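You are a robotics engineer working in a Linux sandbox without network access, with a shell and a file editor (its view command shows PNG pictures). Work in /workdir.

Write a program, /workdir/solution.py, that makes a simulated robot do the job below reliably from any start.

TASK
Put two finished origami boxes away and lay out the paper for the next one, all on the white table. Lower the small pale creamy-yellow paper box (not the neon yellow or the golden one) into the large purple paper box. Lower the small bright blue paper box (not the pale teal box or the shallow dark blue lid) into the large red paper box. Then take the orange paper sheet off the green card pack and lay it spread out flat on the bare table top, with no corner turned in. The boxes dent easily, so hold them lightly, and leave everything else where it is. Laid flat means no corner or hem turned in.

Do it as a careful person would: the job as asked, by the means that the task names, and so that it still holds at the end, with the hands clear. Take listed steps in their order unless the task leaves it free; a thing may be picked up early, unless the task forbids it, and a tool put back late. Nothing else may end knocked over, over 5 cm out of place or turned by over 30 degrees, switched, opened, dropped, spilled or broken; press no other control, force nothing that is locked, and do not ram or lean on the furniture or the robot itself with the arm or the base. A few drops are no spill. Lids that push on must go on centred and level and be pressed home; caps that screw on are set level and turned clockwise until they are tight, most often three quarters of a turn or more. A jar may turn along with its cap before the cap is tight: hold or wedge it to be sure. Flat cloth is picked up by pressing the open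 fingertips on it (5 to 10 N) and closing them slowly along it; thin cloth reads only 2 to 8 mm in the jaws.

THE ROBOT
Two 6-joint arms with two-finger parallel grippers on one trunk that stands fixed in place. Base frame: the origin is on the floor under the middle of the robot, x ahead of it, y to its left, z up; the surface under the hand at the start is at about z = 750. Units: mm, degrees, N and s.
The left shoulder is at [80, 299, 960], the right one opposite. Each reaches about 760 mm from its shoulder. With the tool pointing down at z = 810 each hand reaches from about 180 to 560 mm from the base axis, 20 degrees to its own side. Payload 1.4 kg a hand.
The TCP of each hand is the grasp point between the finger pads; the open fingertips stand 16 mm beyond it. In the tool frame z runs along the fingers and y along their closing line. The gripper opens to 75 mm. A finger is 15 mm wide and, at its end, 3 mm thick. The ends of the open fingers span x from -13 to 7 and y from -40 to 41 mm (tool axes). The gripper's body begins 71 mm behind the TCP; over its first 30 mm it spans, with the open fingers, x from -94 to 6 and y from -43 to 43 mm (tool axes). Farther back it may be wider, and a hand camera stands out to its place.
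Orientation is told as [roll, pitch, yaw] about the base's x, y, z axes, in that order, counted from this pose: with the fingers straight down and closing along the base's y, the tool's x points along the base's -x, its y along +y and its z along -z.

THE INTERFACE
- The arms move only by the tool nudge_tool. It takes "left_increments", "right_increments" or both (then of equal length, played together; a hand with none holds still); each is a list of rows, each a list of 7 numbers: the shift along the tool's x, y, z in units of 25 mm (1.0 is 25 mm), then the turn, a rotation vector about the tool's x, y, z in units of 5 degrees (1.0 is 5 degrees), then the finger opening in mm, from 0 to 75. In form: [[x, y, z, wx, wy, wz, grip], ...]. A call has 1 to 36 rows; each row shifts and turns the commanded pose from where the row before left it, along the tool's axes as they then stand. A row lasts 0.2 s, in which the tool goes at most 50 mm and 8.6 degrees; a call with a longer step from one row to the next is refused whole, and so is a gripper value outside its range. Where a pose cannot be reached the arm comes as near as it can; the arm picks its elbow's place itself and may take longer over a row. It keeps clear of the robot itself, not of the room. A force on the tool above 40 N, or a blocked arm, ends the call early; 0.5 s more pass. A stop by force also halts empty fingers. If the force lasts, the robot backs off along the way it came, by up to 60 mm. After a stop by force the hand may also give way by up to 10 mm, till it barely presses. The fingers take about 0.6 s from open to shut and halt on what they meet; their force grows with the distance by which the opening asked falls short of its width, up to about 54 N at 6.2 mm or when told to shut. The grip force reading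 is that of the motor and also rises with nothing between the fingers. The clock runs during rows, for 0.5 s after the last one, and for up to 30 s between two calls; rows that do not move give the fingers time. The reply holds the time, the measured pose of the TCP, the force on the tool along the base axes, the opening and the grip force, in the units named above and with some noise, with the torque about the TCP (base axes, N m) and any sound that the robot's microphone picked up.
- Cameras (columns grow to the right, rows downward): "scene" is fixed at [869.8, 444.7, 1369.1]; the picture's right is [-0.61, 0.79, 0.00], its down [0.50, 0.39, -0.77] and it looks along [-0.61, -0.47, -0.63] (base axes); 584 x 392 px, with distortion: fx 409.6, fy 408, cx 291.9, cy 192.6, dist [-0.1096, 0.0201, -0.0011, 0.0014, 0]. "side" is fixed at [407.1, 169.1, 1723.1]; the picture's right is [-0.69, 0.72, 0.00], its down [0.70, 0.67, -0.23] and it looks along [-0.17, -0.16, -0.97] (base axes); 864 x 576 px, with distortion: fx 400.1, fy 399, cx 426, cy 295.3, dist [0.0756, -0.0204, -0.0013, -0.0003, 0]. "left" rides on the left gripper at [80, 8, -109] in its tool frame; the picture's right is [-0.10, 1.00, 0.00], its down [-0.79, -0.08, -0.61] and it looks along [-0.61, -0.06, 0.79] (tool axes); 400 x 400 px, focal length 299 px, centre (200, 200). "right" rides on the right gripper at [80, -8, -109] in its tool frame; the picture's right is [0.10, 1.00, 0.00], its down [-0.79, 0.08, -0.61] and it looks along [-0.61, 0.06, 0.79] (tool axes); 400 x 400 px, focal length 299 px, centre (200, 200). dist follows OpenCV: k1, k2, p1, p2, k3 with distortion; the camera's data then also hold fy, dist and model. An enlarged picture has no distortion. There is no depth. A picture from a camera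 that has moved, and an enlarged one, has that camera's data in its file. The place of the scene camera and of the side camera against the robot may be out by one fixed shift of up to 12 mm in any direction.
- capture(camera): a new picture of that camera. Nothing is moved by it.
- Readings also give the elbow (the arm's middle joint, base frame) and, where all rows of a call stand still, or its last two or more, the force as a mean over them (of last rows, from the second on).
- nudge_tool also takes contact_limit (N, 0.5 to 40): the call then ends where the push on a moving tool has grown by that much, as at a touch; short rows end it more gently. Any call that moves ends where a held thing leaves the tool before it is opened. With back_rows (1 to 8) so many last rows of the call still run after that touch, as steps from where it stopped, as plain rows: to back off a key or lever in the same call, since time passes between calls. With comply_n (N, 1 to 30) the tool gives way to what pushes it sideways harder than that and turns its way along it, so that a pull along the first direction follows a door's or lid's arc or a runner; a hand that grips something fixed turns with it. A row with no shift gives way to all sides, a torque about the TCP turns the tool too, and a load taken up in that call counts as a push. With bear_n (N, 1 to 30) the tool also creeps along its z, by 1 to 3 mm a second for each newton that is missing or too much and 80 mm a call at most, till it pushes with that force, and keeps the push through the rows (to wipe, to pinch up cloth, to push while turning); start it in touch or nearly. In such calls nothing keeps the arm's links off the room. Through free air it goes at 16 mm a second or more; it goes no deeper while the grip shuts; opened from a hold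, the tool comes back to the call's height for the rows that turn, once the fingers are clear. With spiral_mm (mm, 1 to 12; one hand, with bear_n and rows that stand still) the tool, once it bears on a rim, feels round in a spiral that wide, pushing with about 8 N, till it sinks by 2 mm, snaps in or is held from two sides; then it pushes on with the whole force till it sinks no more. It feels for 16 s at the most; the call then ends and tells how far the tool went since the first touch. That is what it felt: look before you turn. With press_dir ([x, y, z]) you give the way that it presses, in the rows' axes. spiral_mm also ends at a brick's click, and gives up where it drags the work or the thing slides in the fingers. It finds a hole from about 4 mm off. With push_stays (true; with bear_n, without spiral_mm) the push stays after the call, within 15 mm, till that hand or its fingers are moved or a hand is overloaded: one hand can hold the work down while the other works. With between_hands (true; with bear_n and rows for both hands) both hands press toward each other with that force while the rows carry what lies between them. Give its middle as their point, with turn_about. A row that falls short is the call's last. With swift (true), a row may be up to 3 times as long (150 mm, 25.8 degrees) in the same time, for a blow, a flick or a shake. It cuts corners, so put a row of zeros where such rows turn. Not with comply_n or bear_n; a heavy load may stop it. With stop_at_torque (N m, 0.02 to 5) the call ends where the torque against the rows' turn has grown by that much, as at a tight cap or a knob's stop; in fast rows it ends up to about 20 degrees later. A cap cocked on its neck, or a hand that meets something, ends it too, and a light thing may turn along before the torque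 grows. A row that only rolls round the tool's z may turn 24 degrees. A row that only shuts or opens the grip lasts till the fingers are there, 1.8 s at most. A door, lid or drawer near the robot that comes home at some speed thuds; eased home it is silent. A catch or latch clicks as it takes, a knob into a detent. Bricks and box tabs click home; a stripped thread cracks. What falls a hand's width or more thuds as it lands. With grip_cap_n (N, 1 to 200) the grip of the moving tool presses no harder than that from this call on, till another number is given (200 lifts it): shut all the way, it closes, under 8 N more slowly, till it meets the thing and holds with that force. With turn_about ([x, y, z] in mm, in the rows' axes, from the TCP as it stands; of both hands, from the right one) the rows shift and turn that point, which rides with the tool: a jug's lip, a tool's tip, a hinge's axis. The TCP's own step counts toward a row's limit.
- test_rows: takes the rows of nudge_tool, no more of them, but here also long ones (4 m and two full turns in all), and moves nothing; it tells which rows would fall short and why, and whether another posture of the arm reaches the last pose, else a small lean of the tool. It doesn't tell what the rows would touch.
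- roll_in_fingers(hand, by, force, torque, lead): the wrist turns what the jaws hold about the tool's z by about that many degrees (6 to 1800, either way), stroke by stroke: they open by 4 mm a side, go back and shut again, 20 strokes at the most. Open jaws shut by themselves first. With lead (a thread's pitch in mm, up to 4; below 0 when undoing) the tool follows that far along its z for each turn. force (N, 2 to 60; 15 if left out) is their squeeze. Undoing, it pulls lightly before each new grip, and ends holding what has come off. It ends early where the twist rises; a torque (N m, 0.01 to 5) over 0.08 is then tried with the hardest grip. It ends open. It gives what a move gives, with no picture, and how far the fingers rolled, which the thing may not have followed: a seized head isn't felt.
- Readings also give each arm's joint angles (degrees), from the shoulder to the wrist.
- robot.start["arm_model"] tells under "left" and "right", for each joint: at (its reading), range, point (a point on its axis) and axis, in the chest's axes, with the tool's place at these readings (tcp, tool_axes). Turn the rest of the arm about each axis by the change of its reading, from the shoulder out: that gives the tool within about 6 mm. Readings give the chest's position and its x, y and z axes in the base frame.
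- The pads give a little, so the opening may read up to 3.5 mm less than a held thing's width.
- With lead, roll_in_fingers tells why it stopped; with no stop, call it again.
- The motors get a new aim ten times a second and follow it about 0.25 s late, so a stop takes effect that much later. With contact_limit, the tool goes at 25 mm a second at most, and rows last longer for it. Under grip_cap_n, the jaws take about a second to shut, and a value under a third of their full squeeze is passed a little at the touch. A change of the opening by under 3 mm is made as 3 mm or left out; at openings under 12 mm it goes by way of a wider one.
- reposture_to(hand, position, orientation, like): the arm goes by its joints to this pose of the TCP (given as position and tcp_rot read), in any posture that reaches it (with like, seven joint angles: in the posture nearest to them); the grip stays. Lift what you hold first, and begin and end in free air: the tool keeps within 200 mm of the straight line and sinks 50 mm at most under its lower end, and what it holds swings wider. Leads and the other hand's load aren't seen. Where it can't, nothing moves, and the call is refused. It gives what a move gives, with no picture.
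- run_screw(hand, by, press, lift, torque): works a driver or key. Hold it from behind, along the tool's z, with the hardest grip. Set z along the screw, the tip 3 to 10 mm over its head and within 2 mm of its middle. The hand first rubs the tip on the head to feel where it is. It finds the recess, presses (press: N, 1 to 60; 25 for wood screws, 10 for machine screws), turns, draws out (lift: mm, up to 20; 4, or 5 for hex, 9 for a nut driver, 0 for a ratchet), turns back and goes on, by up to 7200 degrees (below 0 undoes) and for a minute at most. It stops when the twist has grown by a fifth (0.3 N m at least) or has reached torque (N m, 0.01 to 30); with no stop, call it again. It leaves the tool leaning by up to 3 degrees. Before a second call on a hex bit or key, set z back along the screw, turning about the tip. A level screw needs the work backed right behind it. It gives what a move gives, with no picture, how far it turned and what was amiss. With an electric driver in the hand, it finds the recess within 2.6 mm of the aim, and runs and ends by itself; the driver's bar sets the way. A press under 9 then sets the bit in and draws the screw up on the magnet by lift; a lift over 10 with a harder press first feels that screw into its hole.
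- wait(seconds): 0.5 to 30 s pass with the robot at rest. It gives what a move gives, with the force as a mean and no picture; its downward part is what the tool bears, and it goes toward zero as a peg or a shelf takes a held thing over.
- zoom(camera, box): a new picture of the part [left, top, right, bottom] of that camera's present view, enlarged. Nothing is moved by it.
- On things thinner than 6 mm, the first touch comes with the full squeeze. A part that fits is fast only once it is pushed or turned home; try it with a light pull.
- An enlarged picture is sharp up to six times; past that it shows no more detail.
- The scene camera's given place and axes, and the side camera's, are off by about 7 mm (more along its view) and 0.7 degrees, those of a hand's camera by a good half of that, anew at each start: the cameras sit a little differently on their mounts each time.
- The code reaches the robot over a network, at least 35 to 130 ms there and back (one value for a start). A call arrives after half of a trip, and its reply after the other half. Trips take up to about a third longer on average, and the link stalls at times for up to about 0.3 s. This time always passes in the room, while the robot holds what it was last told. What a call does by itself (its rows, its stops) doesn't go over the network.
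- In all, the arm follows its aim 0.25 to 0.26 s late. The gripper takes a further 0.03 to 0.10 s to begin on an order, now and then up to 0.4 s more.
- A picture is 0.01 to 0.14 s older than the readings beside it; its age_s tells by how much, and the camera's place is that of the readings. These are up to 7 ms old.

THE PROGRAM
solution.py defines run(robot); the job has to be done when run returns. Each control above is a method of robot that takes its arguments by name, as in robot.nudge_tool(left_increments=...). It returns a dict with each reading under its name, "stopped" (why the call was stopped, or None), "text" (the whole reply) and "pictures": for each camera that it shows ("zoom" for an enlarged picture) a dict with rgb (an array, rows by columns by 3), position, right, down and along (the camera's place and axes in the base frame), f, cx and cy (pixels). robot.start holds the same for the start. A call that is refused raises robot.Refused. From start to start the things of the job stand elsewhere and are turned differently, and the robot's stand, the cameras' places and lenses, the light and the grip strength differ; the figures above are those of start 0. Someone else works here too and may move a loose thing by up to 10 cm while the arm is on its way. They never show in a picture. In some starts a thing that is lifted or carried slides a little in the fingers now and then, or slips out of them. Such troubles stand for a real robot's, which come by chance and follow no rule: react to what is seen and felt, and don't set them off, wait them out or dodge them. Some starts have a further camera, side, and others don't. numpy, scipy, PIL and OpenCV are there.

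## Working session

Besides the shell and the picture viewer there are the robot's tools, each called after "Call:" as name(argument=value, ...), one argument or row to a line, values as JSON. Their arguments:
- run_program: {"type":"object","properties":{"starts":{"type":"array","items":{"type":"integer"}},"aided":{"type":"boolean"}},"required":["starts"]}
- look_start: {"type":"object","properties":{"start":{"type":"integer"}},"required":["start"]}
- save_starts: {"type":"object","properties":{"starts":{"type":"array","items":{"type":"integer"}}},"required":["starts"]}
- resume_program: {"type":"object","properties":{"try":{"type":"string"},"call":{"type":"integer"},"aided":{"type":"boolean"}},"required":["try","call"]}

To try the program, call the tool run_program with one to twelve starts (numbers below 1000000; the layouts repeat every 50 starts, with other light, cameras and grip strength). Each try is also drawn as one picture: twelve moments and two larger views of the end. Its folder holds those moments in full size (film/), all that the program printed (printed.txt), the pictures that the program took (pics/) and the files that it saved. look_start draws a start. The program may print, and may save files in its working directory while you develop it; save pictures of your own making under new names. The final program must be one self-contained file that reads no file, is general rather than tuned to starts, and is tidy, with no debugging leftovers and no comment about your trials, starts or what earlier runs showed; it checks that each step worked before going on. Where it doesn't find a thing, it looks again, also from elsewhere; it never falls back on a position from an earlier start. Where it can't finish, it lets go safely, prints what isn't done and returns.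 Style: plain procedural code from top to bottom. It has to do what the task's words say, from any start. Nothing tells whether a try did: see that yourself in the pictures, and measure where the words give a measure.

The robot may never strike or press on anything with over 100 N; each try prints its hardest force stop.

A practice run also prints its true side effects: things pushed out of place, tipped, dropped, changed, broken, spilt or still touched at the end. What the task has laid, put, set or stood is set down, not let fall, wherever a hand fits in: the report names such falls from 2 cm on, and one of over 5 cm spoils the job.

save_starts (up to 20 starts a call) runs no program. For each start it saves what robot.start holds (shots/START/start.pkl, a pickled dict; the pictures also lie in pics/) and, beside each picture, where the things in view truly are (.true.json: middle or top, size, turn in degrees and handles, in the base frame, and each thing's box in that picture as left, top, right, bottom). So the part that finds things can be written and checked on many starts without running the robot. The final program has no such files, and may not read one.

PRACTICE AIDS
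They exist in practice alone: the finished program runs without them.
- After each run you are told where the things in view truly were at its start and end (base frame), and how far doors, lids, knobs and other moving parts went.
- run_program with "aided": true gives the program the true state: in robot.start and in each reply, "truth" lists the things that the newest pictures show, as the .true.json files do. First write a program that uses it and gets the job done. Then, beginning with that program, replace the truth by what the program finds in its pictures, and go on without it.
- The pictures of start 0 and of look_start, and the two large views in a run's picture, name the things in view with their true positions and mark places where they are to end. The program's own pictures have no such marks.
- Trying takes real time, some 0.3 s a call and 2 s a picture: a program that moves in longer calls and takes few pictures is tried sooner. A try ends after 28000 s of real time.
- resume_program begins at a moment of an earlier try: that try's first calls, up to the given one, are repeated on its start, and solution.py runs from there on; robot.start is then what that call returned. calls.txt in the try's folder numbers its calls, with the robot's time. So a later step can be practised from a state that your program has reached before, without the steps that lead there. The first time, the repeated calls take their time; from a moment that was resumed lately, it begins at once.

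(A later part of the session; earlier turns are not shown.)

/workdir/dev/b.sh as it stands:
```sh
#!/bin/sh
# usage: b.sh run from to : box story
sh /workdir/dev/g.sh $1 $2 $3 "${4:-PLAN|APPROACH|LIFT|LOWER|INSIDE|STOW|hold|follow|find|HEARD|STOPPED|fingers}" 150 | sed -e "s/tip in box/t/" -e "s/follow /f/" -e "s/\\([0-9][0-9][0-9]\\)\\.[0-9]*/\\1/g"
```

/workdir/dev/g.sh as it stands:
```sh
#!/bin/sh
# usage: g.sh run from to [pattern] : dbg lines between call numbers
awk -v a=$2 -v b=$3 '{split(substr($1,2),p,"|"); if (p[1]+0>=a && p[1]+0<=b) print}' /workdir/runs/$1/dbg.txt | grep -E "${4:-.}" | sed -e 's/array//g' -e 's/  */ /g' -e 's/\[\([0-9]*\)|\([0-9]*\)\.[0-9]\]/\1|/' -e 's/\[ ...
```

```bash
cd /workdir && for s in 301 302; do echo == $s; sh dev/b.sh 034_start$s 0 9999 "DROP|TAP|STOW|INSIDE|STOPPED|PLAN|LIFT|LOWER" | cut -c1-170; cat runs/034_start$s/printed.txt; done
```

```text
== 301
4| PLAN py left h 24 side 1 lean 36 cost 0.53 ('purple', ([368, 321, 758]))
29| LIFT ok
36| === DROP py [-49.4 27.7] TRUE [308, 344] yaw -9 tilt 0 z [750, 775] TRUE [369, 316] yaw -7 tilt 0 z [750, 786]
45| INSIDE 0.00 -0.070
45| INSIDE 0.00 -0.045
45| STOWED False False TRUE [308, 344] yaw -9 tilt 0 z [750, 775]
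45| PLAN py left h 83 side 1 lean 0 cost 0.00 ('purple', ([369 , 321, 757]))
57| LIFT ok
63| === DROP py [-22.3 -8.8] TRUE [344, 304] yaw -6 tilt 0 z [786, 811] TRUE [369, 316] yaw -7 tilt 0 z [750, 786]
71| INSIDE 0.33 -0.070
71| INSIDE 0.43 -0.045
73| INSIDE 0.40 -0.036
75| INSIDE 0.54 -0.030
75| STOWED True False TRUE [344, 304] yaw -6 tilt 0 z [786, 811]
85| === TAP
90| INSIDE 0.58 0.044
90| INSIDE 0.49 0.031
90| STOWED True True TRUE [359, 306] yaw -9 tilt 0 z [751, 777]
90| === STOW py True
92| PLAN blue left h 27 side 1 lean 24 cost 0.27 ('red', ([470, 199, 752]))
115| LIFT ok
122| === DROP blue [35.5 39.4] TRUE [514, 238] yaw 34 tilt 47 z [749, 808] TRUE [471, 191] yaw 34 tilt 0 z [750, 786]
131| INSIDE 0.08 -0.072
131| INSIDE 0.02 -0.036
133| INSIDE 0.03 -0.035
138| INSIDE 0.02 -0.028
138| STOWED False False TRUE [514, 238] yaw 34 tilt 47 z [749, 808]
138| PLAN blue left h 42 side 1 lean 0 cost 0.00 ('red', ([470, 199, 751]))
151| PLAN blue left h 31 side 1 lean 0 cost 0.00 ('red', ([470, 199, 751]))
171| LIFT ok
178| === DROP blue [-5.6 31.1] TRUE [467, 190] yaw 25 tilt 83 z [748, 807] TRUE [468, 189] yaw 35 tilt 0 z [750, 786]
186| INSIDE 0.55 -0.072
186| INSIDE 0.51 -0.036
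188| INSIDE 0.44 -0.035
193| INSIDE 0.41 -0.033
193| STOWED True False TRUE [467, 190] yaw 25 tilt 83 z [748, 807]
206| === TAP
211| INSIDE 0.37 -0.072
211| INSIDE 0.35 -0.037
214| INSIDE 0.31 -0.035
219| INSIDE 0.28 -0.024
219| STOWED True False TRUE [452, 201] yaw 35 tilt 87 z [735, 793]
233| === TAP
238| INSIDE 0.38 -0.072
238| INSIDE 0.35 -0.037
241| INSIDE 0.31 -0.035
245| INSIDE 0.27 -0.032
245| STOWED True False TRUE [444, 203] yaw 34 tilt 87 z [735, 793]
245| === STOW blue False
The pale yellow box is no longer in the fingers.
The pale yellow box is no longer in the fingers.
The blue box is no longer in the fingers.
The blue box is no longer in the fingers.
Not done: the blue box is not in the red box.
== 302
4| PLAN py left h 25 side 1 lean 24 cost 0.24 ('purple', ([387, 284 , 752]))
29| LIFT ok
35| === DROP py [-54.3 14.5] TRUE [317, 309] yaw 30 tilt 51 z [750, 808] TRUE [384, 279] yaw 29 tilt 0 z [750, 786]
43| INSIDE 0.01 -0.044
43| INSIDE 0.01 -0.045
43| STOWED False False TRUE [317, 309] yaw 30 tilt 51 z [750, 808]
43| PLAN py left h 13 side -1 lean 0 cost 0.00 ('purple', ([385, 286, 756]))
57| move l [337 297 756] err [-17.1 -15.6 12.4] [0.4 6.5 0.4] STOPPED stopped in row 4 (left hand): the force on the tool passed its limit at 41 
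64| INSIDE 0.00 -0.043
64| INSIDE 0.00 -0.045
64| STOWED False False TRUE [309, 304] yaw -43 tilt 0 z [750, 775]
64| PLAN py left h 47 side 1 lean 0 cost 0.00 ('purple', ([383, 286, 737]))
85| LIFT ok
91| === DROP py [20.1 -8.6] TRUE [409, 276] yaw 30 tilt 0 z [772, 798] TRUE [390, 281] yaw 31 tilt 2 z [743, 781]
100| INSIDE 0.59 -0.043
100| INSIDE 0.54 -0.046
103| INSIDE 0.51 -0.034
106| INSIDE 0.46 -0.034
106| STOWED True False TRUE [409, 276] yaw 30 tilt 0 z [772, 798]
118| === TAP
180| INSIDE 0.64 -0.043
180| INSIDE 0.58 -0.045
184| INSIDE 0.56 -0.034
186| INSIDE 0.52 -0.034
186| STOWED True False TRUE [410, 274] yaw 33 tilt 0 z [770, 796]
196| move l [395 281 747] err [-7.1 -3.3 18.9] [0.6 2.5 0.2] STOPPED stopped in row 5 (left hand): the force on the tool passed its limit at 40 
198| === TAP
259| INSIDE 0.66 -0.043
259| INSIDE 0.60 -0.015
264| INSIDE 0.57 -0.033
267| INSIDE 0.53 -0.034
267| STOWED True False TRUE [413, 273] yaw 34 tilt 0 z [770, 795]
267| === STOW py False
270| PLAN blue left h 26 side 1 lean 12 cost 0.11 ('red', ([286, 156, 746]))
286| LIFT ok
294| === DROP blue [15.6 -68.9] TRUE [292, 70.0] yaw -28 tilt 41 z [749, 806] TRUE [283, 149] yaw -27 tilt 0 z [750, 786]
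303| INSIDE 0.00 -0.056
303| INSIDE 0.00 -0.036
303| STOWED False False TRUE [292, 70.0] yaw -28 tilt 41 z [749, 806]
303| PLAN blue left h -118 side 1 lean 0 cost 0.00 ('red', ([286, 155, 746]))
310| PLAN blue left h -117 side 1 lean 0 cost 0.00 ('red', ([286, 155, 746]))
328| LIFT ok
334| === DROP blue [-11.7 6.9] TRUE [278, 160] yaw -24 tilt 0 z [751, 777] TRUE [283, 151] yaw -25 tilt 0 z [750, 786]
342| INSIDE 0.58 0.035
342| INSIDE 0.62 0.016
342| STOWED True True TRUE [278, 160] yaw -24 tilt 0 z [751, 777]
342| === STOW blue True
The pale yellow box is no longer in the fingers.
The left hand: stopped in row 4 (left hand): the force on the tool passed its limit at 41 N (the readings are from after the stop); the commanded pose is now the measured one
The pale yellow box is no longer in the fingers.
The left hand: stopped in row 5 (left hand): the force on the tool passed its limit at 40 N (the readings are from after the stop); the commanded pose is now the measured one
Not done: the pale yellow box is not in the purple box.
The blue box is no longer in the fingers.
The blue box is no longer in the fingers.
```

```bash
cd /workdir && cat src/c_vis.py src/d_find.py src/e_plan.py src/z_run.py
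```

```text
# ---------------------------------------------------------------- pictures

def develop(picture):
    """Add colours measured against the white of the table to a picture."""
    rgb = cv2.GaussianBlur(picture["rgb"].astype(np.float32), (0, 0), 0.7)
    top = rgb.max(2)
    grey = (top - rgb.min(2) < 0.22 * top) & (top < 250)
    white = np.full(3, 200, np.float32)
    if grey.any():
        white = np.median(rgb[grey & (top >= np.percentile(top[grey], 70))], 0)
    even = rgb / white * (white.mean() / max(white.mean(), 110))
    hue, saturation, value = cv2.split(cv2.cvtColor(even, cv2.COLOR_RGB2HSV))
    saturation[rgb.min(2) > 248] = 0
    return dict(picture, fixed=True, even=even, hue=hue, saturation=saturation, value=value,
                axes=np.array([picture["right"], picture["down"], picture["along"]]).T,
                focus=np.array([picture["f"], picture.get("fy", picture["f"])]),
                centre=np.array([picture["cx"], picture["cy"]]) - 0.5)


def limb_points(bot, hand):
    """Points strung along an arm and its hand."""
    arm, (tip, axes) = bot["arm"][hand], tool(bot, hand)
    wrist = tip + axes @ arm["wrist"]
    joints = [arm["foot"] - UP * 80, arm["foot"], np.array(bot["reading"][hand + "_elbow"]),
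              wrist - axes[:, 2] * arm["last"], tip + axes @ [-35, 0, -50]]
    return np.vstack([np.linspace(a, b, 7) for a, b in zip(joints, joints[1:])]
                     + [tip + axes @ [45, 0, -125]])


def look(bot, camera, part=None):
    """A new picture, or an enlarged part of one, with what is known about its camera."""
    if part is None:
        picture = develop(bot["robot"].capture(camera=camera)["pictures"][camera])
    else:
        picture = develop(bot["robot"].zoom(camera=camera, box=part)["pictures"]["zoom"])
    picture.update(camera=camera, fixed=camera not in HANDS)
    picture["limbs"] = np.vstack([limb_points(bot, hand) for hand in HANDS if hand != camera])
    if camera in HANDS:
        picture["position"] = picture["position"] - tool(bot, camera)[1] @ bot["mount"][camera]
    return picture


def look_at(bot, camera, point, radius):
    """An enlarged picture of the table round a point from a fixed camera, or None."""
    whole = bot["lens"][camera]
    rim = [point + radius * turn("z", angle)[:, 0] for angle in range(0, 360, 30)]
    pixels, size = project(whole, np.array(rim)), whole["hue"].shape[::-1]
    low, high = np.clip(pixels.min(0), 0, size), np.clip(pixels.max(0), 0, size)
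    if (high - low).min() > 40:
        return look(bot, camera, [int(value) for value in (*low, *high)])
    return None


def project(picture, points):
    """The pixels at which points in the base frame appear."""
    local = (points - picture["position"]) @ picture["axes"]
    x, y = (local[..., k] / np.maximum(local[..., 2], 1) for k in (0, 1))
    if "dist" in picture:
        k1, k2, p1, p2 = picture["dist"][:4]
        r2 = np.minimum(x * x + y * y, 2.5)
        radial = 1 + k1 * r2 + k2 * r2 * r2
        x, y = (x * radial + 2 * p1 * x * y + p2 * (r2 + 2 * x * x),
                y * radial + 2 * p2 * x * y + p1 * (r2 + 2 * y * y))
    return np.stack([x, y], -1) * picture["focus"] + picture["centre"]


def ground(picture, pixel, height):
    """The point at a given height that a pixel shows."""
    flat = (pixel - picture["centre"]) / picture["focus"]
    if "dist" in picture:
        flat = cv2.undistortPoints(flat.reshape(1, 1, 2), np.eye(3), np.array(picture["dist"]))
    ray = picture["axes"] @ [*flat.ravel(), 1]
    return picture["position"] + ray * (height - picture["position"][2]) / min(ray[2], -0.01)


def sample(image, pixels):
    return cv2.remap(image, np.clip(pixels, -9, 9999).astype(np.float32), None, cv2.INTER_LINEAR)


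def polygon(shape, pixels):
    """A mask of the convex hull of some pixels."""
    mask = np.zeros(shape, np.uint8)
    hull = cv2.convexHull(np.round(np.clip(pixels, -9999, 9999) * 4).astype(np.int32))
    return cv2.fillConvexPoly(mask, hull, 1, shift=2) > 0


def area(pixels):
    return max(cv2.contourArea(cv2.convexHull(pixels.astype(np.float32))), 1)


def despeckle(mask):
    return cv2.morphologyEx(mask.astype(np.uint8), cv2.MORPH_OPEN, np.ones((3, 3))) > 0


def grow(mask, pixels):
    return cv2.dilate(mask.astype(np.uint8), np.ones((2 * pixels + 1,) * 2)) > 0


def without_crumbs(mask):
    parts = ndimage.label(mask, np.ones((3, 3)))[0]
    return mask & (np.bincount(parts.ravel()) > 4)[parts]


def dull(picture, value, chroma):
    """Where a picture is dark and grey, as the robot's own parts are."""
    return (picture["value"] < value) & (picture["saturation"] * picture["value"] < chroma)


def coloured(picture, name):
    hue, tolerance, least, most = COLOUR[name]
    off, saturation = wrap(picture["hue"] - hue), picture["saturation"]
    if name == "pale yellow":
        most = most - 0.03 * np.maximum(off, 0)  # neon yellow is greener and stronger
    return ((np.abs(off) < tolerance) & (saturation > least) & (saturation <= most)
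            & (saturation * picture["value"] > 0.07))


def evidence(picture, name, behind=()):
    """Per pixel: 1 for the thing's colour, 0 where it may be hidden, else -1."""
    hidden = dull(picture, 0.42, 0.07)
    for other in behind:
        hidden |= coloured(picture, other)
    own = coloured(picture, name)
    signs = np.where(own, 1, ndimage.binary_fill_holes(own) - 1)
    return np.where(grow(despeckle(hidden), 2), 0, signs).astype(np.float32)


def mount_error(picture, tip, axes):
    """The camera's shift on its mount, by the open fingertips; None if they are unclear."""
    tips = tip + np.array([[10, -39, -2], [10, 39, -2]]) @ axes.T
    dark = despeckle(dull(picture, 0.55, 0.14))
    parts = ndimage.label(dark)[0]
    fingers = np.isin(parts, parts[-1][dark[-1]])
    seen = []
    for u, v in project(picture, tips).round().astype(int):
        rows, columns = np.nonzero(fingers[v - 35:v + 35, u - 35:u + 35])
        if len(rows) == 0:
            return None
        seen.append([u - 35 + columns[rows < rows.min() + 4].mean(), v - 35.5 + rows.min()])
    shift = np.zeros(3)
    for _ in range(4):
        misses = [(project(picture, tips + axes @ (shift + nudge)) - seen).ravel()
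                  for nudge in np.vstack([np.zeros(3), np.eye(3)])]
        shift -= np.linalg.lstsq((misses[1:] - misses[0]).T, misses[0], rcond=None)[0]
    return shift if np.linalg.norm(misses[0]) < 2.5 and np.abs(shift).max() < 15 else None


# ---------------------------------------------------------------- outlines

def trace(picture, signs, name, at, axes, reach):
    """Points on the model's outline, their normals, and the edge seen near each."""
    body = CORNERS * SIZE[name]
    pixels = project(picture, at + body @ axes.T)
    hull = cv2.convexHull(pixels.astype(np.float32), returnPoints=False).ravel()
    points, normals = [], []
    for a, b in zip(hull, np.roll(hull, -1)):
        run = pixels[b] - pixels[a]
        count = int(min(np.linalg.norm(body[b] - body[a]) / 3, np.linalg.norm(run) / 2))
        for share in np.linspace(0.06, 0.94, count):
            points.append(body[a] + share * (body[b] - body[a]))
            normals.append(np.array([run[1], -run[0]]) / np.linalg.norm(run))
    if not points:
        return np.zeros((0, 3)), np.zeros((0, 2)), np.zeros((0, 2))
    points, normals = np.array(points), np.array(normals)
    edges = project(picture, at + points @ axes.T)
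    offsets = np.arange(-reach - 3, reach + 4)
    profiles = sample(signs, edges[:, None] + offsets[:, None] * normals[:, None])
    drop = ndimage.correlate1d(profiles, [1, 1, 1, 0, -1, -1, -1], axis=1)[:, 3:-3]
    best = np.argmax(drop - 0.3 * np.abs(offsets[3:-3]) / reach, axis=1)
    edges = edges + (best - reach)[:, None] * normals
    # The edge lies where the colour is halfway between the inside and the outside.
    offsets = np.arange(-3, 3.1, 0.5)
    colours = sample(picture["even"], edges[:, None] + offsets[:, None] * normals[:, None])
    colours = colours - colours[:, -2:].mean(1, keepdims=True)
    inside = colours[:, :2].mean(1, keepdims=True)
    shares = np.clip((colours * inside).sum(2) / ((inside ** 2).sum(2) + 1e-6), 0, 1)
    edges = edges + (shares.sum(1) / 2 - 3.25)[:, None] * normals
    clear = drop.max(1) > 4
    return points[clear], normals[clear], edges[clear]


def refine(picture, signs, name, at, axes, spread):
    """Fit a thing's outline. spread: how far its pose may be off, along and about its axes."""
    scale = picture["f"] / np.linalg.norm(at - picture["position"])
    stiffness = np.diag(1 / np.square(spread, dtype=float))
    change = np.zeros(6)

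    def pose(change):
        return at + axes @ change[:3], axes @ spin(change[3:])

    def misses(change):
        place, turned = pose(change)
        pixels = project(picture, place + points @ turned.T)
        return ((pixels - edges) * normals).sum(1) / max(scale, 0.5)

    for reach in (12, 8, 5, 3, 3):
        points, normals, edges = trace(picture, signs, name, *pose(change), int(reach * scale) + 2)
        for _ in range(3):
            miss = misses(change)
            slopes = np.array([misses(change + 0.1 * e) - miss for e in np.eye(6)]) / 0.1
            weighted = slopes * 0.45 / (1 + (4 * miss / reach) ** 2)
            change = change - np.linalg.solve(weighted @ slopes.T + stiffness,
                                              weighted @ miss + stiffness @ change)
    return rate(picture, signs, name, *pose(change))


def rate(picture, signs, name, at, axes):
    """A thing at a pose, with how well its outline matches and how much of it is seen."""
    pixels = project(picture, corners(name, at, axes))
    inside = polygon(signs.shape, pixels)
    around = grow(inside, max(3, int(0.1 * np.sqrt(area(pixels))))) & ~inside
    found = despeckle(signs > 0)
    hits = (found & inside).sum()
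    claims = (inside & (signs != 0)).sum() + 2 * (found & around).sum()
    return {"name": name, "at": at, "axes": axes,
            "match": hits / max(claims, 1), "seen": hits / area(pixels)}


def look_alike(picture, signs, box):
    """True for a flat sheet of a box's colour, which has no shading, and for the golden box."""
    inside = polygon(signs.shape, project(picture, corners(box["name"], box["at"], box["axes"])))
    core = despeckle(signs > 0) & ~grow(~inside, 1)
    if not core.any():
        return True
    dim, bright = np.percentile(picture["value"][core], (10, 90))
    strong = np.percentile(picture["saturation"][core], 30) > 0.66
    return bright < 1.09 * dim or (box["name"] == "pale yellow" and strong)


def align(picture, signs, name, at, choices):
    """Slide a thing's silhouette over the picture for each of some axes; keep the best."""
    pixels = project(picture, corners(name, at, choices[0]))
    middle, zoom = pixels.mean(0), 40 / np.ptp(pixels, axis=0).max()
    patch = cv2.warpAffine(signs, np.c_[zoom * np.eye(2), 50 - zoom * middle], (101, 101))
    results = []
    for axes in choices:
        shape = polygon((61, 61), (project(picture, corners(name, at, axes)) - middle) * zoom + 30)
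        scores = cv2.matchTemplate(patch, shape.astype(np.float32), cv2.TM_CCORR)
        _, score, _, corner = cv2.minMaxLoc(scores)
        results.append((score, axes, (np.array(corner) - 20) / zoom))
    _, axes, shift = max(results, key=lambda result: result[0])
    centre = corners(name, at, axes).mean(0)
    return at + ground(picture, project(picture, centre) + shift, centre[2]) - centre, axes


def merit(thing):
    return thing["match"] * np.sqrt(thing["seen"]) if thing and thing["match"] > 0.72 else 0


def locate(picture, name, height, near=(0, 0), radius=950, behind=(), leeway=8):
    """The best fit of a thing that stands at about a given height, or None."""
    signs = evidence(picture, name, behind)
    _, _, stats, middles = cv2.connectedComponentsWithStats(despeckle(signs > 0).astype(np.uint8))
    half = UP * SIZE[name][2] / 2
    headings = [turn("z", angle) for angle in range(0, 90, 10)]
    slant = 0.7 if picture["fixed"] else 3
    fits = [None]
    for size, middle in zip(stats[1:, 4], middles[1:]):
        at = ground(picture, middle, height + half[2]) - half
        share = size / area(project(picture, corners(name, at, np.eye(3))))
        if apart(at, near) < radius and 0.15 < share < 2.2:
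            for _ in range(2):
                at, axes = align(picture, signs, name, at, headings)
            fit = refine(picture, signs, name, at, axes, (40, 40, leeway, slant, slant, 30))
            if name not in BOXES or not look_alike(picture, signs, fit):
                fits.append(fit)
    return max(fits, key=merit)


def follow(picture, thing, behind=()):
    """Find a thing again at or near its last pose, or None."""
    name, signs = thing["name"], evidence(picture, thing["name"], behind)
    fit = refine(picture, signs, name, thing["at"], thing["axes"], (10, 10, 6, 2, 2, 10))
    if fit["match"] < 0.88 or fit["seen"] < 0.5:
        other = locate(picture, name, thing["at"][2], thing["at"], 160, behind, leeway=15)
        if merit(other) > 1.03 * merit(fit):
            fit = other
    return fit if merit(fit) > 0.45 else None


# ---------------------------------------------------------------- finding things

def calibrate_hands(bot):
    """Measure each hand camera against its fingertips, from a second place if need be."""
    for hand in HANDS:
        picture = develop(bot["reading_at_start"]["pictures"][hand])
        for outward in (0, 60, 120):
            if outward or bot["grip"][hand] < OPEN - 1:
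                park(bot, hand, outward)
                set_fingers(bot, hand, OPEN)
                picture = look(bot, hand)
            shift = mount_error(picture, *tool(bot, hand))
            if shift is not None:
                bot["mount"][hand] = shift
                break


def best_of(pictures, name):
    """The best sighting of a thing; the fixed cameras place it better from afar."""
    height = TABLE + (13 if name in ("pale yellow", "sheet") else 0)
    behind = [other for other in BOXES if other != name and name in BOXES]
    best, worth = None, 0
    for picture in pictures:
        thing = locate(picture, name, height, behind=behind)
        if merit(thing) * (1 if picture["fixed"] else 0.85) > worth:
            best, worth = thing, merit(thing) * (1 if picture["fixed"] else 0.85)
    return best


def overview(bot):
    """Pictures from the fixed cameras with the hands parked; notes where the boxes are."""
    for hand in HANDS:
        park(bot, hand)
    pictures = [look(bot, camera) for camera in bot["lens"]]
    sightings = [best_of(pictures, name) for name in BOXES]
    bot["things"] = {thing["name"]: thing for thing in sightings if thing}
    return pictures


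def find(bot, name, pictures):
    """A thing as the pictures show it, else as a search with the hands does; or None."""
    thing = best_of(pictures, name)
    for (x, y, heading), hand in itertools.product(LOOKOUTS, HANDS):
        if merit(thing) > 0.48:
            break
        side = 1 if hand == "left" else -1
        go_to(bot, hand, np.array([x, side * y, TABLE + 210]), pointing(side * heading, 12), OPEN)
        views = [look(bot, camera) for camera in (hand, *bot["lens"])]
        thing = max(thing, best_of(views, name), key=merit)
    return thing


def close_views(bot, point, radius):
    """Yield lists of pictures round a point: the fixed cameras', then some from a hand."""
    pictures = [look_at(bot, camera, point, radius) for camera in bot["lens"]]
    yield [picture for picture in pictures if picture]
    poses = []
    for hand, heading, lean in itertools.product(HANDS, range(-150, 180, 30), (-12, 0, 12, 24)):
        axes = pointing(heading, lean)
        tip = point + axes @ CAMERA * min(radius, 220) / -CAMERA[2]
        poses.append((strain(bot["arm"][hand], tip, axes)[0] + lean / 40, heading, hand, tip, axes))
    for _ in range(2):
        cost, heading, hand, tip, axes = min(poses, key=lambda pose: pose[0])
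        poses = [pose for pose in poses if abs(wrap(pose[1] - heading)) > 45]
        if np.isfinite(cost) and go_to(bot, hand, tip, axes, OPEN):
            yield [look(bot, hand)]


def in_sight(picture, points):
    """Which points a picture shows, leaving out those behind the robot or seen too flat."""
    eye = picture["position"]
    rays = points - eye
    rays /= np.linalg.norm(rays, axis=-1, keepdims=True)
    clear = sample(np.ones(picture["hue"].shape, np.float32), project(picture, points)) > 0.99
    clear &= (rays @ picture["axes"][:, 2] > 0.5) & (rays[..., 2] < (-0.3 if picture["fixed"] else -0.6))
    for height in np.linspace(*BEAM[:, 2], 4):
        hit = (eye + rays * (height - eye[2]) / np.minimum(rays[..., 2:], -0.01))[..., :2]
        clear &= ~((hit > BEAM[0, :2] - 15) & (hit < BEAM[1, :2] + 15)).all(-1)
    limbs = picture["limbs"] - eye
    distance = np.linalg.norm(limbs, axis=1)
    return clear & (rays @ limbs.T < np.sqrt(np.maximum(distance ** 2 - 75 ** 2, 0))).all(-1)


def table_map(pictures, points):
    """Two masks over a grid: where bare table was seen, and where anything else was.

    The first picture that shows a place decides. Grey edges beside a coloured thing
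    are its shadow; elsewhere they belong to something white.
    """
    bare, taken = np.zeros((2, *points.shape[:2]), bool)
    for picture in pictures:
        brightness = np.log(np.maximum(cv2.GaussianBlur(picture["value"], (0, 0), 0.8), 0.05))
        masks = (cv2.morphologyEx(brightness, cv2.MORPH_GRADIENT, np.ones((3, 3))) > 0.07,
                 cv2.GaussianBlur(picture["saturation"], (0, 0), 1.0) > 0.085,
                 grow(dull(picture, 0.35, 0.07) if picture["fixed"] else dull(picture, 0.5, 0.16), 3))
        pixels = project(picture, points)
        rough, tinted, dark = (sample(mask.astype(np.float32), pixels) > 0.5 for mask in masks)
        tinted = without_crumbs(tinted)
        other = tinted | without_crumbs(rough & ~grow(tinted, 4))
        known = in_sight(picture, points) & ~(dark | bare | taken)
        bare |= known & ~other
        taken |= known & other
    return bare, taken


# ---------------------------------------------------------------- planning for the boxes

def top_of(thing):
    return corners(thing["name"], thing["at"], thing["axes"])[:, 2].max()


def pose_cost(bot, hand, tip, axes, reserve=6):
    """The arm's strain at a pose, plus the nearness of its camera to what is under it."""
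    camera = tip + axes @ CAMERA
    floor = max([TABLE + 13] + [top_of(thing) for thing in bot["things"].values()
                                if gap_to(thing, camera) < CAMERA_RADIUS + 20])
    return float(strain(bot["arm"][hand], tip, axes, reserve)[0]
                 + ramp(camera[2] - CAMERA_RADIUS - floor, 20, 2 + reserve))


def pinch_pose(box, grasp):
    """The pose in which the fingers straddle one wall of a box."""
    frame = facing(box["axes"], grasp["heading"])
    _, width, height = SIZE[box["name"]]
    ahead = PINCH_DEPTH * np.tan(np.radians(grasp["lean"])) / 2
    tip = box["at"] + frame @ [ahead, grasp["side"] * (width / 2 - 0.5), height - PINCH_DEPTH]
    across, along = frame[:, 1], pointing(heading_of(frame), grasp["lean"])[:, 2]
    along = along - across * (across @ along)
    along /= np.linalg.norm(along)
    return tip, np.array([np.cross(across, along), across, along]).T


def hold_of(box, tip, axes):
    """The pose of a box in tool axes, from the fingertips."""
    return {"name": box["name"], "at": axes.T @ (box["at"] - tip),
            "axes": axes.T @ facing(box["axes"], heading_of(axes))}


def seat_pose(bot, hand, hold, seat, headings, reserve=6):
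    """The cheapest pose that stands the held box on a seat: cost, fingertips, axes.

    The box sits a little off centre to leave room for the outer finger, and may be
    pitched by a few degrees where the arm cannot reach otherwise.
    """
    best = (np.inf, None, None)
    for heading, pitch in itertools.product(headings, (0, -4, 4, -8, 8)):
        penalty = (pitch / 4) ** 2
        if penalty < best[0]:
            frame = facing(seat["axes"], heading) @ turn("y", pitch)
            axes = frame @ hold["axes"].T
            raised = 3.5 + 27 * np.sin(np.radians(abs(pitch)))
            at = seat["at"] + frame[:, 1] * 1.5 * np.sign(hold["at"][1]) + UP * raised
            tip = at - axes @ hold["at"]
            cost = penalty + max(pose_cost(bot, hand, tip + UP * lift, axes, reserve)
                                 for lift in (0, 55))
            if cost < best[0]:
                best = (cost, tip, axes)
    return best


def quarters(thing):
    return [heading_of(thing["axes"]) + 90 * k for k in range(4)]


def grasps(bot, box):
    """Every way of pinching the box that an arm can reach, the cheapest first."""
    found = []
    for hand, heading, side, lean in itertools.product(HANDS, quarters(box), (-1, 1), LEANS):
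        grasp = {"hand": hand, "heading": heading, "side": side, "lean": lean}
        tip, axes = pinch_pose(box, grasp)
        outer = tip + side * axes[:, 1] * (STRADDLE / 2 + 3)
        crowded = sum(gap_to(thing, outer) < 10 and top_of(thing) > tip[2] - 4
                      for thing in bot["things"].values() if thing["name"] != box["name"])
        cost = (pose_cost(bot, hand, tip, axes) + 3 * crowded + (lean / 50) ** 2
                + pose_cost(bot, hand, tip + UP * 50, axes) / 2)
        if np.isfinite(cost):
            found.append(dict(grasp, cost=cost, hold=hold_of(box, tip, axes)))
    return sorted(found, key=lambda grasp: grasp["cost"])


def best_grasp(bot, choices, seat):
    """The cheapest of the grasps with which the box can also be seated: cost, grasp."""
    best = (np.inf, None)
    for grasp in choices:
        if grasp["cost"] < best[0]:
            cost = grasp["cost"] + seat_pose(bot, grasp["hand"], grasp["hold"], seat, quarters(seat))[0]
            if cost < best[0]:
                best = (cost, grasp)
    return best


def plan_halfway(bot, choices, name, seat, pictures):
    """One of the grasps and a bare spot to stand the box on: cost, grasp, spot.

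    The cost is over 20 if no second grasp could seat the box from there.
    """
    points = lattice(np.array([420.0, 0.0, TABLE]), 0, CELL, 150)
    room = ndimage.distance_transform_edt(table_map(pictures, points)[0]) * CELL
    places = [(place, free) for place, free
              in zip(points[::10, ::10].reshape(-1, 3), room[::10, ::10].ravel())
              if free > 55 and 240 < place[0] < 580 and abs(place[1]) < 600]
    places.sort(key=lambda entry: apart(entry[0], seat["at"]) / 5 - min(entry[1], 85))
    best = (np.inf, None, None)
    for (place, free), angle in itertools.product(places[:14], (0, 30, 60)):
        spot = {"name": name, "at": place, "axes": turn("z", angle)}
        cost, grasp = best_grasp(bot, choices, spot)
        cost += (max(85 - free, 0) / 30) ** 2
        if cost < best[0]:
            cost += min(best_grasp(bot, grasps(bot, spot), seat)[0], 20)
            if cost < best[0]:
                best = (cost, grasp, spot)
    return best


def plan_move(bot, box, seat, pictures):
    """A grasp and where to go with it: the seat or a spot halfway; Nones if neither."""
    choices = grasps(bot, box)
    grasp = best_grasp(bot, choices, seat)[1]
    if grasp:
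        return grasp, seat
    cost, grasp, spot = plan_halfway(bot, choices, box["name"], seat, pictures)
    return (grasp, spot) if cost < 20 else (None, None)


# ---------------------------------------------------------------- the job

def wake(robot):
    """Everything that the program keeps track of."""
    start = robot.start
    return {"robot": robot, "reading": start, "reading_at_start": start, "things": {},
            "arm": {hand: read_arm(start, hand) for hand in HANDS},
            "grip": {hand: float(min(start[hand + "_grip_width"], OPEN)) for hand in HANDS},
            "mount": {hand: np.zeros(3) for hand in HANDS},
            "lens": {camera: develop(picture) for camera, picture in start["pictures"].items()
                     if camera not in HANDS}}


def run(robot):
    bot = wake(robot)
    calibrate_hands(bot)
    for name, large in (("pale yellow", "purple"), ("blue", "red")):
        if not stow(bot, name, large):
            print(f"Not done: the {name} box is not in the {large} box.")
    if not lay_sheet(bot):
        print("Not done: the orange sheet does not lie flat on the bare table.")
    for hand in HANDS:
        park(bot, hand)
```

```bash
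cd /workdir && sh dev/b.sh 034_start302 43 60 "PLAN|follow|find|APPROACH|move" | cut -c1-190; echo; sh dev/b.sh 034_start301 138 171 "PLAN|follow|find|APPROACH|LIFT|hold" | cut -c1-190; echo;  sh dev/b.sh 034_start302 303 328 "PLAN|follow|find|APPROACH|LIFT|hold" | cut -c1-190
```

```text
43| f#12 purple [387 285 761] yaw 29 up [-0.3 0.3] m 0.98 s 0.98 TRUE [384, 279] yaw 29 tilt 0 z [750, 786]
43| f#12 purple [387 283 755] yaw 29 up [-0.8 0.1] m 0.99 s 0.98 TRUE [384, 279] yaw 29 tilt 0 z [750, 786]
43| find py [315 313 762] yaw 13 up [-0. 0.] m 0.81 s 0.81 TRUE [317, 309] yaw 30 tilt 51 z [750, 808]
43| PLAN py left h 13 side -1 lean 0 cost 0.00 ('purple', ([385, 286, 756]))
44| move l [321 288 878] err [2.2 0.6 2.8] [0.4 -0.5 0.1] 
45| f#13 py [318 314 758] yaw 28 up [0.3 -0.2] m 0.86 s 0.94 TRUE [317, 309] yaw 30 tilt 51 z [750, 808]
49| move l [331 291 819] err [-0.5 0.1 -1.6] [-0.1 0.2 0.1] 
50| f#14 py [319 312 749] yaw 28 up [-0.1 -0.1] m 0.83 s 0.90 TRUE [317, 309] yaw 30 tilt 51 z [750, 808]
52| move l [331 289 785] err [0.9 0. 0.5] [0.2 -0.1 0.] 
53| f#15 py [316 314 745] yaw -39 up [-0.1 -0.4] m 0.97 s 0.93 TRUE [316, 311] yaw -36 tilt 0 z [750, 775]
57| move l [337 297 756] err [-17.1 -15.6 12.4] [0.4 6.5 0.4] STOPPED stopped in row 4 (left hand): the force on the tool passed its limit at 41 
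57| APPROACH False False
59| move l [319 282 860] err [-1.3 0.1 0.2] [-0.4 -0.3 0.] 
60| move l [260 440 1040] err [1. 0.1 1.8] [0. -0.5 -0.3] 

138| f#47 red [464 197 751] yaw 35 up [1.4 -0.4] m 0.97 s 0.95 TRUE [471, 191] yaw 34 tilt 0 z [750, 786]
138| find blue [502 237 751] yaw 42 up [-0. 0.1] m 0.91 s 0.92 TRUE [514, 238] yaw 34 tilt 47 z [749, 808]
138| PLAN blue left h 42 side 1 lean 0 cost 0.00 ('red', ([470, 199, 751]))
141| f#48 blue [497 234 759] yaw 35 up [0.9 -1.3] m 0.91 s 0.63 TRUE [514, 238] yaw 34 tilt 47 z [749, 808]
144| f#49 blue [493 228 765] yaw 34 up [0.8 -1.6] m 0.87 s 0.49 TRUE [514, 238] yaw 34 tilt 47 z [749, 808]
146| f#50 blue [489 225 768] yaw 33 up [0.2 -1.3] m 0.83 s 0.36 TRUE [514, 238] yaw 34 tilt 47 z [749, 808]
151| f#51 blue [510 239 745] yaw 31 up [0.1 -0.7] m 0.96 s 0.42 TRUE [515, 241] yaw 32 tilt 0 z [750, 775]
151| APPROACH True False
151| PLAN blue left h 31 side 1 lean 0 cost 0.00 ('red', ([470, 199, 751]))
156| f#52 blue [507 243 746] yaw 31 up [-0.3 -1.9] m 0.97 s 0.85 TRUE [515, 241] yaw 32 tilt 0 z [750, 775]
158| f#53 blue [510 242 746] yaw 32 up [-0.5 -2.6] m 0.97 s 0.75 TRUE [515, 241] yaw 32 tilt 0 z [750, 775]
160| f#54 blue [511 241 746] yaw 32 up [-0.9 -3.2] m 0.98 s 0.69 TRUE [515, 241] yaw 32 tilt 0 z [750, 775]
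163| f#55 blue [513 240 747] yaw 32 up [-1.2 -3.2] m 0.94 s 0.53 TRUE [515, 241] yaw 32 tilt 0 z [750, 775]
163| APPROACH True True
171| hold #56 t [-4.2 26.8 8.2] pitch -3 F 3.5 blue [513 243 815] yaw 32 up [-0.8 -3.2] m 0.96 s 0.78 TRUE [514, 243] yaw 32 tilt 2
171| LIFT ok

303| f#123 red [283 154 757] yaw -27 up [-0. 0.1] m 0.99 s 1.00 TRUE [283, 149] yaw -27 tilt 0 z [750, 786]
303| f#123 red [287 155 748] yaw -27 up [-1. 0.4] m 0.99 s 0.96 TRUE [283, 149] yaw -27 tilt 0 z [750, 786]
303| find blue [297 80. 750] yaw -28 up [-0. 0.] m 0.96 s 0.99 TRUE [292, 70.0] yaw -28 tilt 41 z [749, 806]
303| PLAN blue left h -118 side 1 lean 0 cost 0.00 ('red', ([286, 155, 746]))
305| f#124 blue [304 79.9 760] yaw -28 up [-1.2 0.8] m 0.76 s 0.71 TRUE [292, 70.0] yaw -28 tilt 41 z [749, 806]
310| f#125 blue [295 65. 770] yaw -27 up [-1. -0.] m 0.74 s 0.64 TRUE [292, 70.0] yaw -28 tilt 41 z [749, 806]
310| APPROACH True False
310| PLAN blue left h -117 side 1 lean 0 cost 0.00 ('red', ([286, 155, 746]))
313| f#126 blue [299 68.6 767] yaw -28 up [-1. -0.3] m 0.78 s 0.81 TRUE [292, 70.0] yaw -28 tilt 41 z [749, 806]
316| f#127 blue [297 67.2 769] yaw -28 up [-1.3 -0.4] m 0.74 s 0.73 TRUE [292, 70.0] yaw -28 tilt 41 z [749, 806]
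319| f#128 blue [298 73.9 751] yaw -23 up [-0.8 0.1] m 0.96 s 0.84 TRUE [291, 73.0] yaw -21 tilt 0 z [750, 775]
322| f#129 blue [296 73.4 750] yaw -23 up [-0.4 0.5] m 0.96 s 0.64 TRUE [291, 73.0] yaw -21 tilt 0 z [750, 775]
322| APPROACH True True
328| hold #130 t [-2.7 26.8 13.5] pitch 1 F 3.5 blue [296 72.9 814] yaw -24 up [-1. -1.1] m 0.95 s 0.82 TRUE [292, 73.0] yaw -22 tilt 0
328| LIFT ok
```

```bash
cd /workdir && cat src/g_sheet.py
```

```text
# ---------------------------------------------------------------- the sheet

def find_pack(picture, near):
    """The card pack at or near a point, or None.

    Little of it may show and its label is as white as the table, so nearness counts too.
    """
    signs = evidence(picture, "pack", ["sheet"])
    votes = np.maximum(signs, -0.3)
    best = (-np.inf, None, None)
    for heading in range(0, 180, 4):
        points = lattice(np.array([near[0], near[1], TABLE + 7]), heading, 4, 60)
        shares = cv2.blur(sample(votes, project(picture, points)), (37, 53))
        scores = (shares - np.linalg.norm(points - points[60, 60], axis=2) / 1000)[27:-27, 27:-27]
        cell = np.unravel_index(scores.argmax(), scores.shape)
        if scores[cell] > best[0]:
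            best = (scores[cell], points[27:, 27:][cell] - UP * 7, turn("z", heading))
    pack = refine(picture, signs, "pack", *best[1:], (8, 8, 0.1, 0.1, 0.1, 3))
    return pack if pack["match"] > 0.4 and pack["seen"] > 0.06 else None


def drape(pack, points):
    """The height of the sheet at points on or beside the pack."""
    return TABLE + SIZE["pack"][2] * np.clip(1 - gap_to(pack, points) / 70, 0, 1)


def sight_sheet(picture, near, pack):
    """The sheet and the pack as one picture shows them, or Nones."""
    sheet = locate(picture, "sheet", TABLE + 7, near, 220)
    if merit(sheet) < 0.7:
        return None, None
    pack = find_pack(picture, (pack or sheet)["at"]) or pack
    if pack is None:
        return None, None
    heights = drape(pack, corners("sheet", sheet["at"], sheet["axes"]))
    at = ground(picture, project(picture, sheet["at"]), heights.mean())
    slant = (0.5 if picture["fixed"] else 3) + np.ptp(heights) / 4
    signs = evidence(picture, "sheet")
    return refine(picture, signs, "sheet", at, sheet["axes"], (9, 9, 0.1, slant, slant, 5)), pack


def register(picture, seen, sheet):
    """The picture with its camera shifted, so that it shows the sheet where another does."""
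    swing = sheet["axes"] @ facing(seen["axes"], heading_of(sheet["axes"])).T
    return dict(picture, axes=swing @ picture["axes"],
                position=sheet["at"] + swing @ (picture["position"] - seen["at"]))


def fringe(picture, points):
    """Which points the sheet, or the blur round it, hides in a picture."""
    mask = grow(coloured(picture, "sheet"), 4).astype(np.float32)
    return sample(mask, project(picture, points)) > 0.5


def surroundings(pictures, sheet, pack):
    """Maps on a grid round the sheet, in its own axes, for planning its way.

    room: the gap to anything but bare table that it would have with its middle there;
    toll: the cost of passing there; footing: that of pressing there, since a press near
    the pack's edge creases the sheet; raised: where the pack is.
    """
    points = lattice(sheet["at"] * [1, 1, 0] + UP * TABLE, heading_of(sheet["axes"]), CELL, 100)
    bare, taken = table_map(pictures, points)
    to_sheet, to_pack = gap_to(sheet, points), gap_to(pack, points)
    covered = to_sheet < 5
    for picture in pictures:
        covered |= (to_sheet < 35) & fringe(picture, points)
    taken &= ~covered
    free = ~without_crumbs(~bare & ~covered) & (to_pack > 0)
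    half = SIZE["sheet"][0] / 2
    room = ndimage.distance_transform_cdt(np.pad(free, 1))[1:-1, 1:-1] * CELL - half
    beside = ~free & (to_pack > 25)
    burden = 300.0 * (beside & taken) + 12 * beside + (to_pack < 0)
    toll = 1 + ndimage.uniform_filter(burden, int(2 * half / CELL) + 4)
    footing = np.where(to_pack < 0, 2 * ramp(to_pack, -35, -20), 4 * ramp(to_pack, 100, 50))
    inner = np.s_[28:-28:2, 28:-28:2]
    return {"room": room[inner], "toll": toll[inner], "footing": footing[inner],
            "raised": to_pack[inner] < 0}


def neighbours(costs):
    """The least of the costs beside each cell, and of those across its corners."""
    padded = np.pad(costs, ((0, 0), (1, 1), (1, 1)), constant_values=np.inf)
    along = np.minimum(padded[:, :-2], padded[:, 2:])
    across = np.minimum(padded[:, 1:-1, :-2], padded[:, 1:-1, 2:])
    return np.minimum(along[..., 1:-1], across), np.minimum(along[..., :-2], along[..., 2:])


def plan_stroke(bot, maps, sheet):
    """The first stroke on the cheapest way to a roomy spot: hand, axes, points; or None.

    A stroke keeps one heading and one place on the sheet, and never crosses the pack's
    edge. The cost to go is found for each of them by spreading it from the good spots.
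    """
    middle = len(maps["room"]) // 2
    points = lattice(sheet["at"], heading_of(sheet["axes"]), STRIDE, middle)
    presses, efforts = [], []
    for hand, (heading, lean) in itertools.product(HANDS, PRESS_POSES):
        axes = pointing(heading, lean)
        reach = np.maximum(*(strain(bot["arm"][hand], points.reshape(-1, 3) + UP * lift, axes)
                             for lift in (0, 45)))
        reach = reach.reshape(points.shape[:2]) + maps["footing"]
        if lean:
            reach = np.where(maps["raised"], reach + 0.5, np.inf)
        for cell in PRESS_CELLS if np.isfinite(reach).any() else ():
            presses.append((hand, axes, cell))
            efforts.append(maps["toll"] + (np.abs(cell).max() / 6) ** 4
                           + ndimage.shift(reach, np.negative(cell), order=0, cval=np.inf))
    if not presses:
        return None
    efforts = np.array(efforts, np.float32)
    resting = (90 * ramp(maps["room"], 45, 13)).astype(np.float32)
    to_go = np.full_like(efforts, np.inf)
    for _ in range(90):
        loose = np.minimum(resting, to_go.min(0) + 25)
        straight, diagonal = neighbours(to_go)
        cheaper = efforts + np.minimum(np.minimum(straight, diagonal + 0.41 * efforts), loose)
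        if np.array_equal(cheaper, to_go):
            break
        to_go = cheaper
    straight, diagonal = neighbours(to_go[:, middle - 1:middle + 2, middle - 1:middle + 2])
    opening = efforts[:, middle, middle] + np.minimum(straight, diagonal)[:, 1, 1]
    if np.isinf(opening.min()):
        return None
    costs, (hand, axes, cell) = to_go[opening.argmin()], presses[opening.argmin()]
    route = [(middle, middle)]
    while True:
        row, column = route[-1]
        onward = min(((row + i, column + j) for i, j in itertools.product((0, -1, 1), repeat=2)
                      if (i or j) and 0 <= min(row + i, column + j) <= max(row + i, column + j) <= 2 * middle),
                     key=lambda place: costs[place])
        if len(route) > 1 and loose[row, column] <= costs[onward]:
            break
        route.append(onward)
    return hand, axes, [points[row + cell[0], column + cell[1]] for row, column in route]


def study(bot, sheet, pack):
    """Map the table round the sheet, from more places until a stroke is found.

    Returns the sheet, the pack, the maps and the stroke (None if there is none).
    """
    registered, maps, stroke = [], None, None
    around = [sheet["at"] + 130 * turn("z", angle)[:, 0] for angle in range(0, 360, 60)]
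    places = [sheet["at"]] + sorted(around, key=lambda place: -apart(place, (0, 0)))
    for pictures in itertools.chain(*(close_views(bot, place, 380) for place in places)):
        for picture in pictures:
            seen, seen_pack = sight_sheet(picture, sheet["at"], pack)
            if seen and not registered:
                sheet, pack = seen, seen_pack
            if seen:
                registered.append(register(picture, seen, sheet))
        if registered:
            maps = surroundings(registered, sheet, pack)
            stroke = plan_stroke(bot, maps, sheet)
            if stroke:
                break
    return sheet, pack, maps, stroke


def aim_stroke(bot, maps, sheet, stroke):
    """Hover over the stroke's start and plan it anew from where the hand sees the sheet.

    The wrist has play, so the sheet's heading is kept and tells how far the hand is turned.
    """
    mapped, heading = sheet["at"], heading_of(sheet["axes"])
    for _ in range(4):
        hand, axes, points = stroke
        for back, height in ((60, 70), (30, 70), (0, 70), (0, 45), (0, 130)):
            hover = points[0] + UP * height + turn("z", heading_of(axes)) @ [-back, 0, 0]
            widened = hover + np.outer((-20, 20), axes[:, 1])
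            seen = (strain(bot["arm"][hand], widened, axes).max() < (3 if back else np.inf)
                    and go_to(bot, hand, hover, axes, OPEN) and follow(look(bot, hand), sheet))
            if seen:
                break
        else:
            return None
        twist, tip = wrap(heading - heading_of(facing(seen["axes"], heading))), tool(bot, hand)[0]
        sheet = dict(sheet, at=tip + turn("z", twist) @ (seen["at"] - tip))
        if abs(twist) > 14 or apart(sheet["at"], mapped) > 70:
            return None
        stroke = plan_stroke(bot, maps, sheet)
        if stroke is None or (stroke[0] == hand and np.allclose(stroke[1], axes)):
            break
    return stroke


def touch_down(bot, hand, point, axes, push):
    """Let the fingertips sink on a point until they bear on it."""
    if not (go_to(bot, hand, point + UP * 45, axes, SLIDE_OPENING)
            and move(bot, hand, point + UP * 17, axes, 3, step=10)):
        return False
    for _ in range(5):
        height = tool(bot, hand)[0][2]
        if not play(bot, hand, [[0.0] * 6 + [float(SLIDE_OPENING)]] * 10, **push):
            return False
        if tool(bot, hand)[0][2] > height - 1.5:
            return True
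    return False


def drag(bot, hand, axes, points):
    """Press the fingertips on the first point, draw them along the others, and lift."""
    push = {"bear_n": SLIDE_PUSH, "press_dir": (-axes[2]).tolist()}
    if touch_down(bot, hand, points[0], axes, push):
        for point in points[:0:-5][::-1] + 2 * points[-1:]:
            tip, turned = tool(bot, hand)
            goal = np.array([*point[:2], tip[2]])
            if apart(tip, goal) > 3 and not glide(bot, hand, goal, turned, 12, **push):
                break
    rise(bot, hand, TABLE + 60, step=8)


def inspect(bot, sheet):
    """Look closely: is there bare table all along the sheet's edges, and does it lie flat?"""
    heading = heading_of(sheet["axes"])
    level = dict(sheet, at=sheet["at"] * [1, 1, 0] + UP * TABLE, axes=turn("z", heading))
    points = lattice(level["at"], heading, 2, 45)
    margin = np.abs(gap_to(level, points) - 6) < 1.5
    registered, flat = [], False
    for pictures in close_views(bot, level["at"], 170):
        for picture in pictures:
            seen = follow(picture, level)
            if merit(seen) > 0.65:
                registered.append(register(picture, seen, level))
                flat |= min(seen["match"], seen["seen"]) > 0.93
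        bare, taken = table_map(registered, points)
        for picture in registered:
            taken &= ~fringe(picture, points)
        if taken[margin].any():
            return False, flat
        if bare[margin].mean() > 0.9 and flat:
            break
    return bare[margin].mean() > 0.7, flat


def lay_sheet(bot):
    """Slide the sheet off the pack; True once it is seen flat with bare table all round."""
    pack = None
    for _ in range(10):
        sheet = find(bot, "sheet", overview(bot))
        if sheet is None:
            print("The orange sheet is nowhere to be seen.")
            return False
        if pack and gap_to(pack, sheet["at"]) > 40:
            clear, flat = inspect(bot, sheet)
            if clear:
                return flat
        sheet, pack, maps, stroke = study(bot, sheet, pack)
        if stroke is None:
            print("No way was found to slide the sheet to a bare spot.")
            return False
        stroke = aim_stroke(bot, maps, sheet, stroke)
        if stroke:
            drag(bot, *stroke)
    return False
```

```bash
cd /workdir && ls runs | tail -40 | tr '\n' ' ' && python3 - <<'E'
import pickle,glob,numpy as np
F=[]
for d in sorted(glob.glob('runs/03[0-3]_*')):
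    try: L=pickle.load(open(d+'/log.pkl','rb'))
    except Exception as e: continue
    for e in L:
        if e['cam'] in('left','right'):
            F.append((np.linalg.norm(e['reading'][e['cam']+'_force']),*e['reading'][e['cam']+'_force'],e['tool'][e['cam']][0][2]))
F=np.array(F);print(len(F),np.percentile(F[:,0],[10,50,90,99,100]))
print(np.percentile(F[:,3],[0,1,10,50,90,99,100]))
low=F[F[:,4]<775];print(len(low),np.percentile(low[:,0],[10,50,90,99,100]),np.percentile(low[:,3],[0,1,10,50,90,99,100]))
E
```

```text
022_start119 023_start104 023_start105 023_start109 023_start111 023_start142 023_start146 024_start105 025_start142 026_start142 027_start142 028_start159 028_start161 028_start192 028_start196 029_start211 029_start213 029_start220 029_start221 029_start222 029_start224 029_start225 029_start236 031_start1026 031_start1027 031_start1028 031_start1029 031_start1030 031_start1031 031_start1032 031_start1033 031_start1034 031_start286 032_start1027 033_start1027 034_start300 034_start301 034_start302 034_start304 034_start306 277 [ 1.70349595  3.36600654  7.67775102 13.46310665 14.58252379]
[-4.    -3.6   -2.     0.4    1.9    3.148  3.9  ]
16 [ 2.34495973  4.65402258  8.71283849 11.65158539 11.98582496] [-0.7   -0.655 -0.3    1.1    1.85   2.155  2.2  ]
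```

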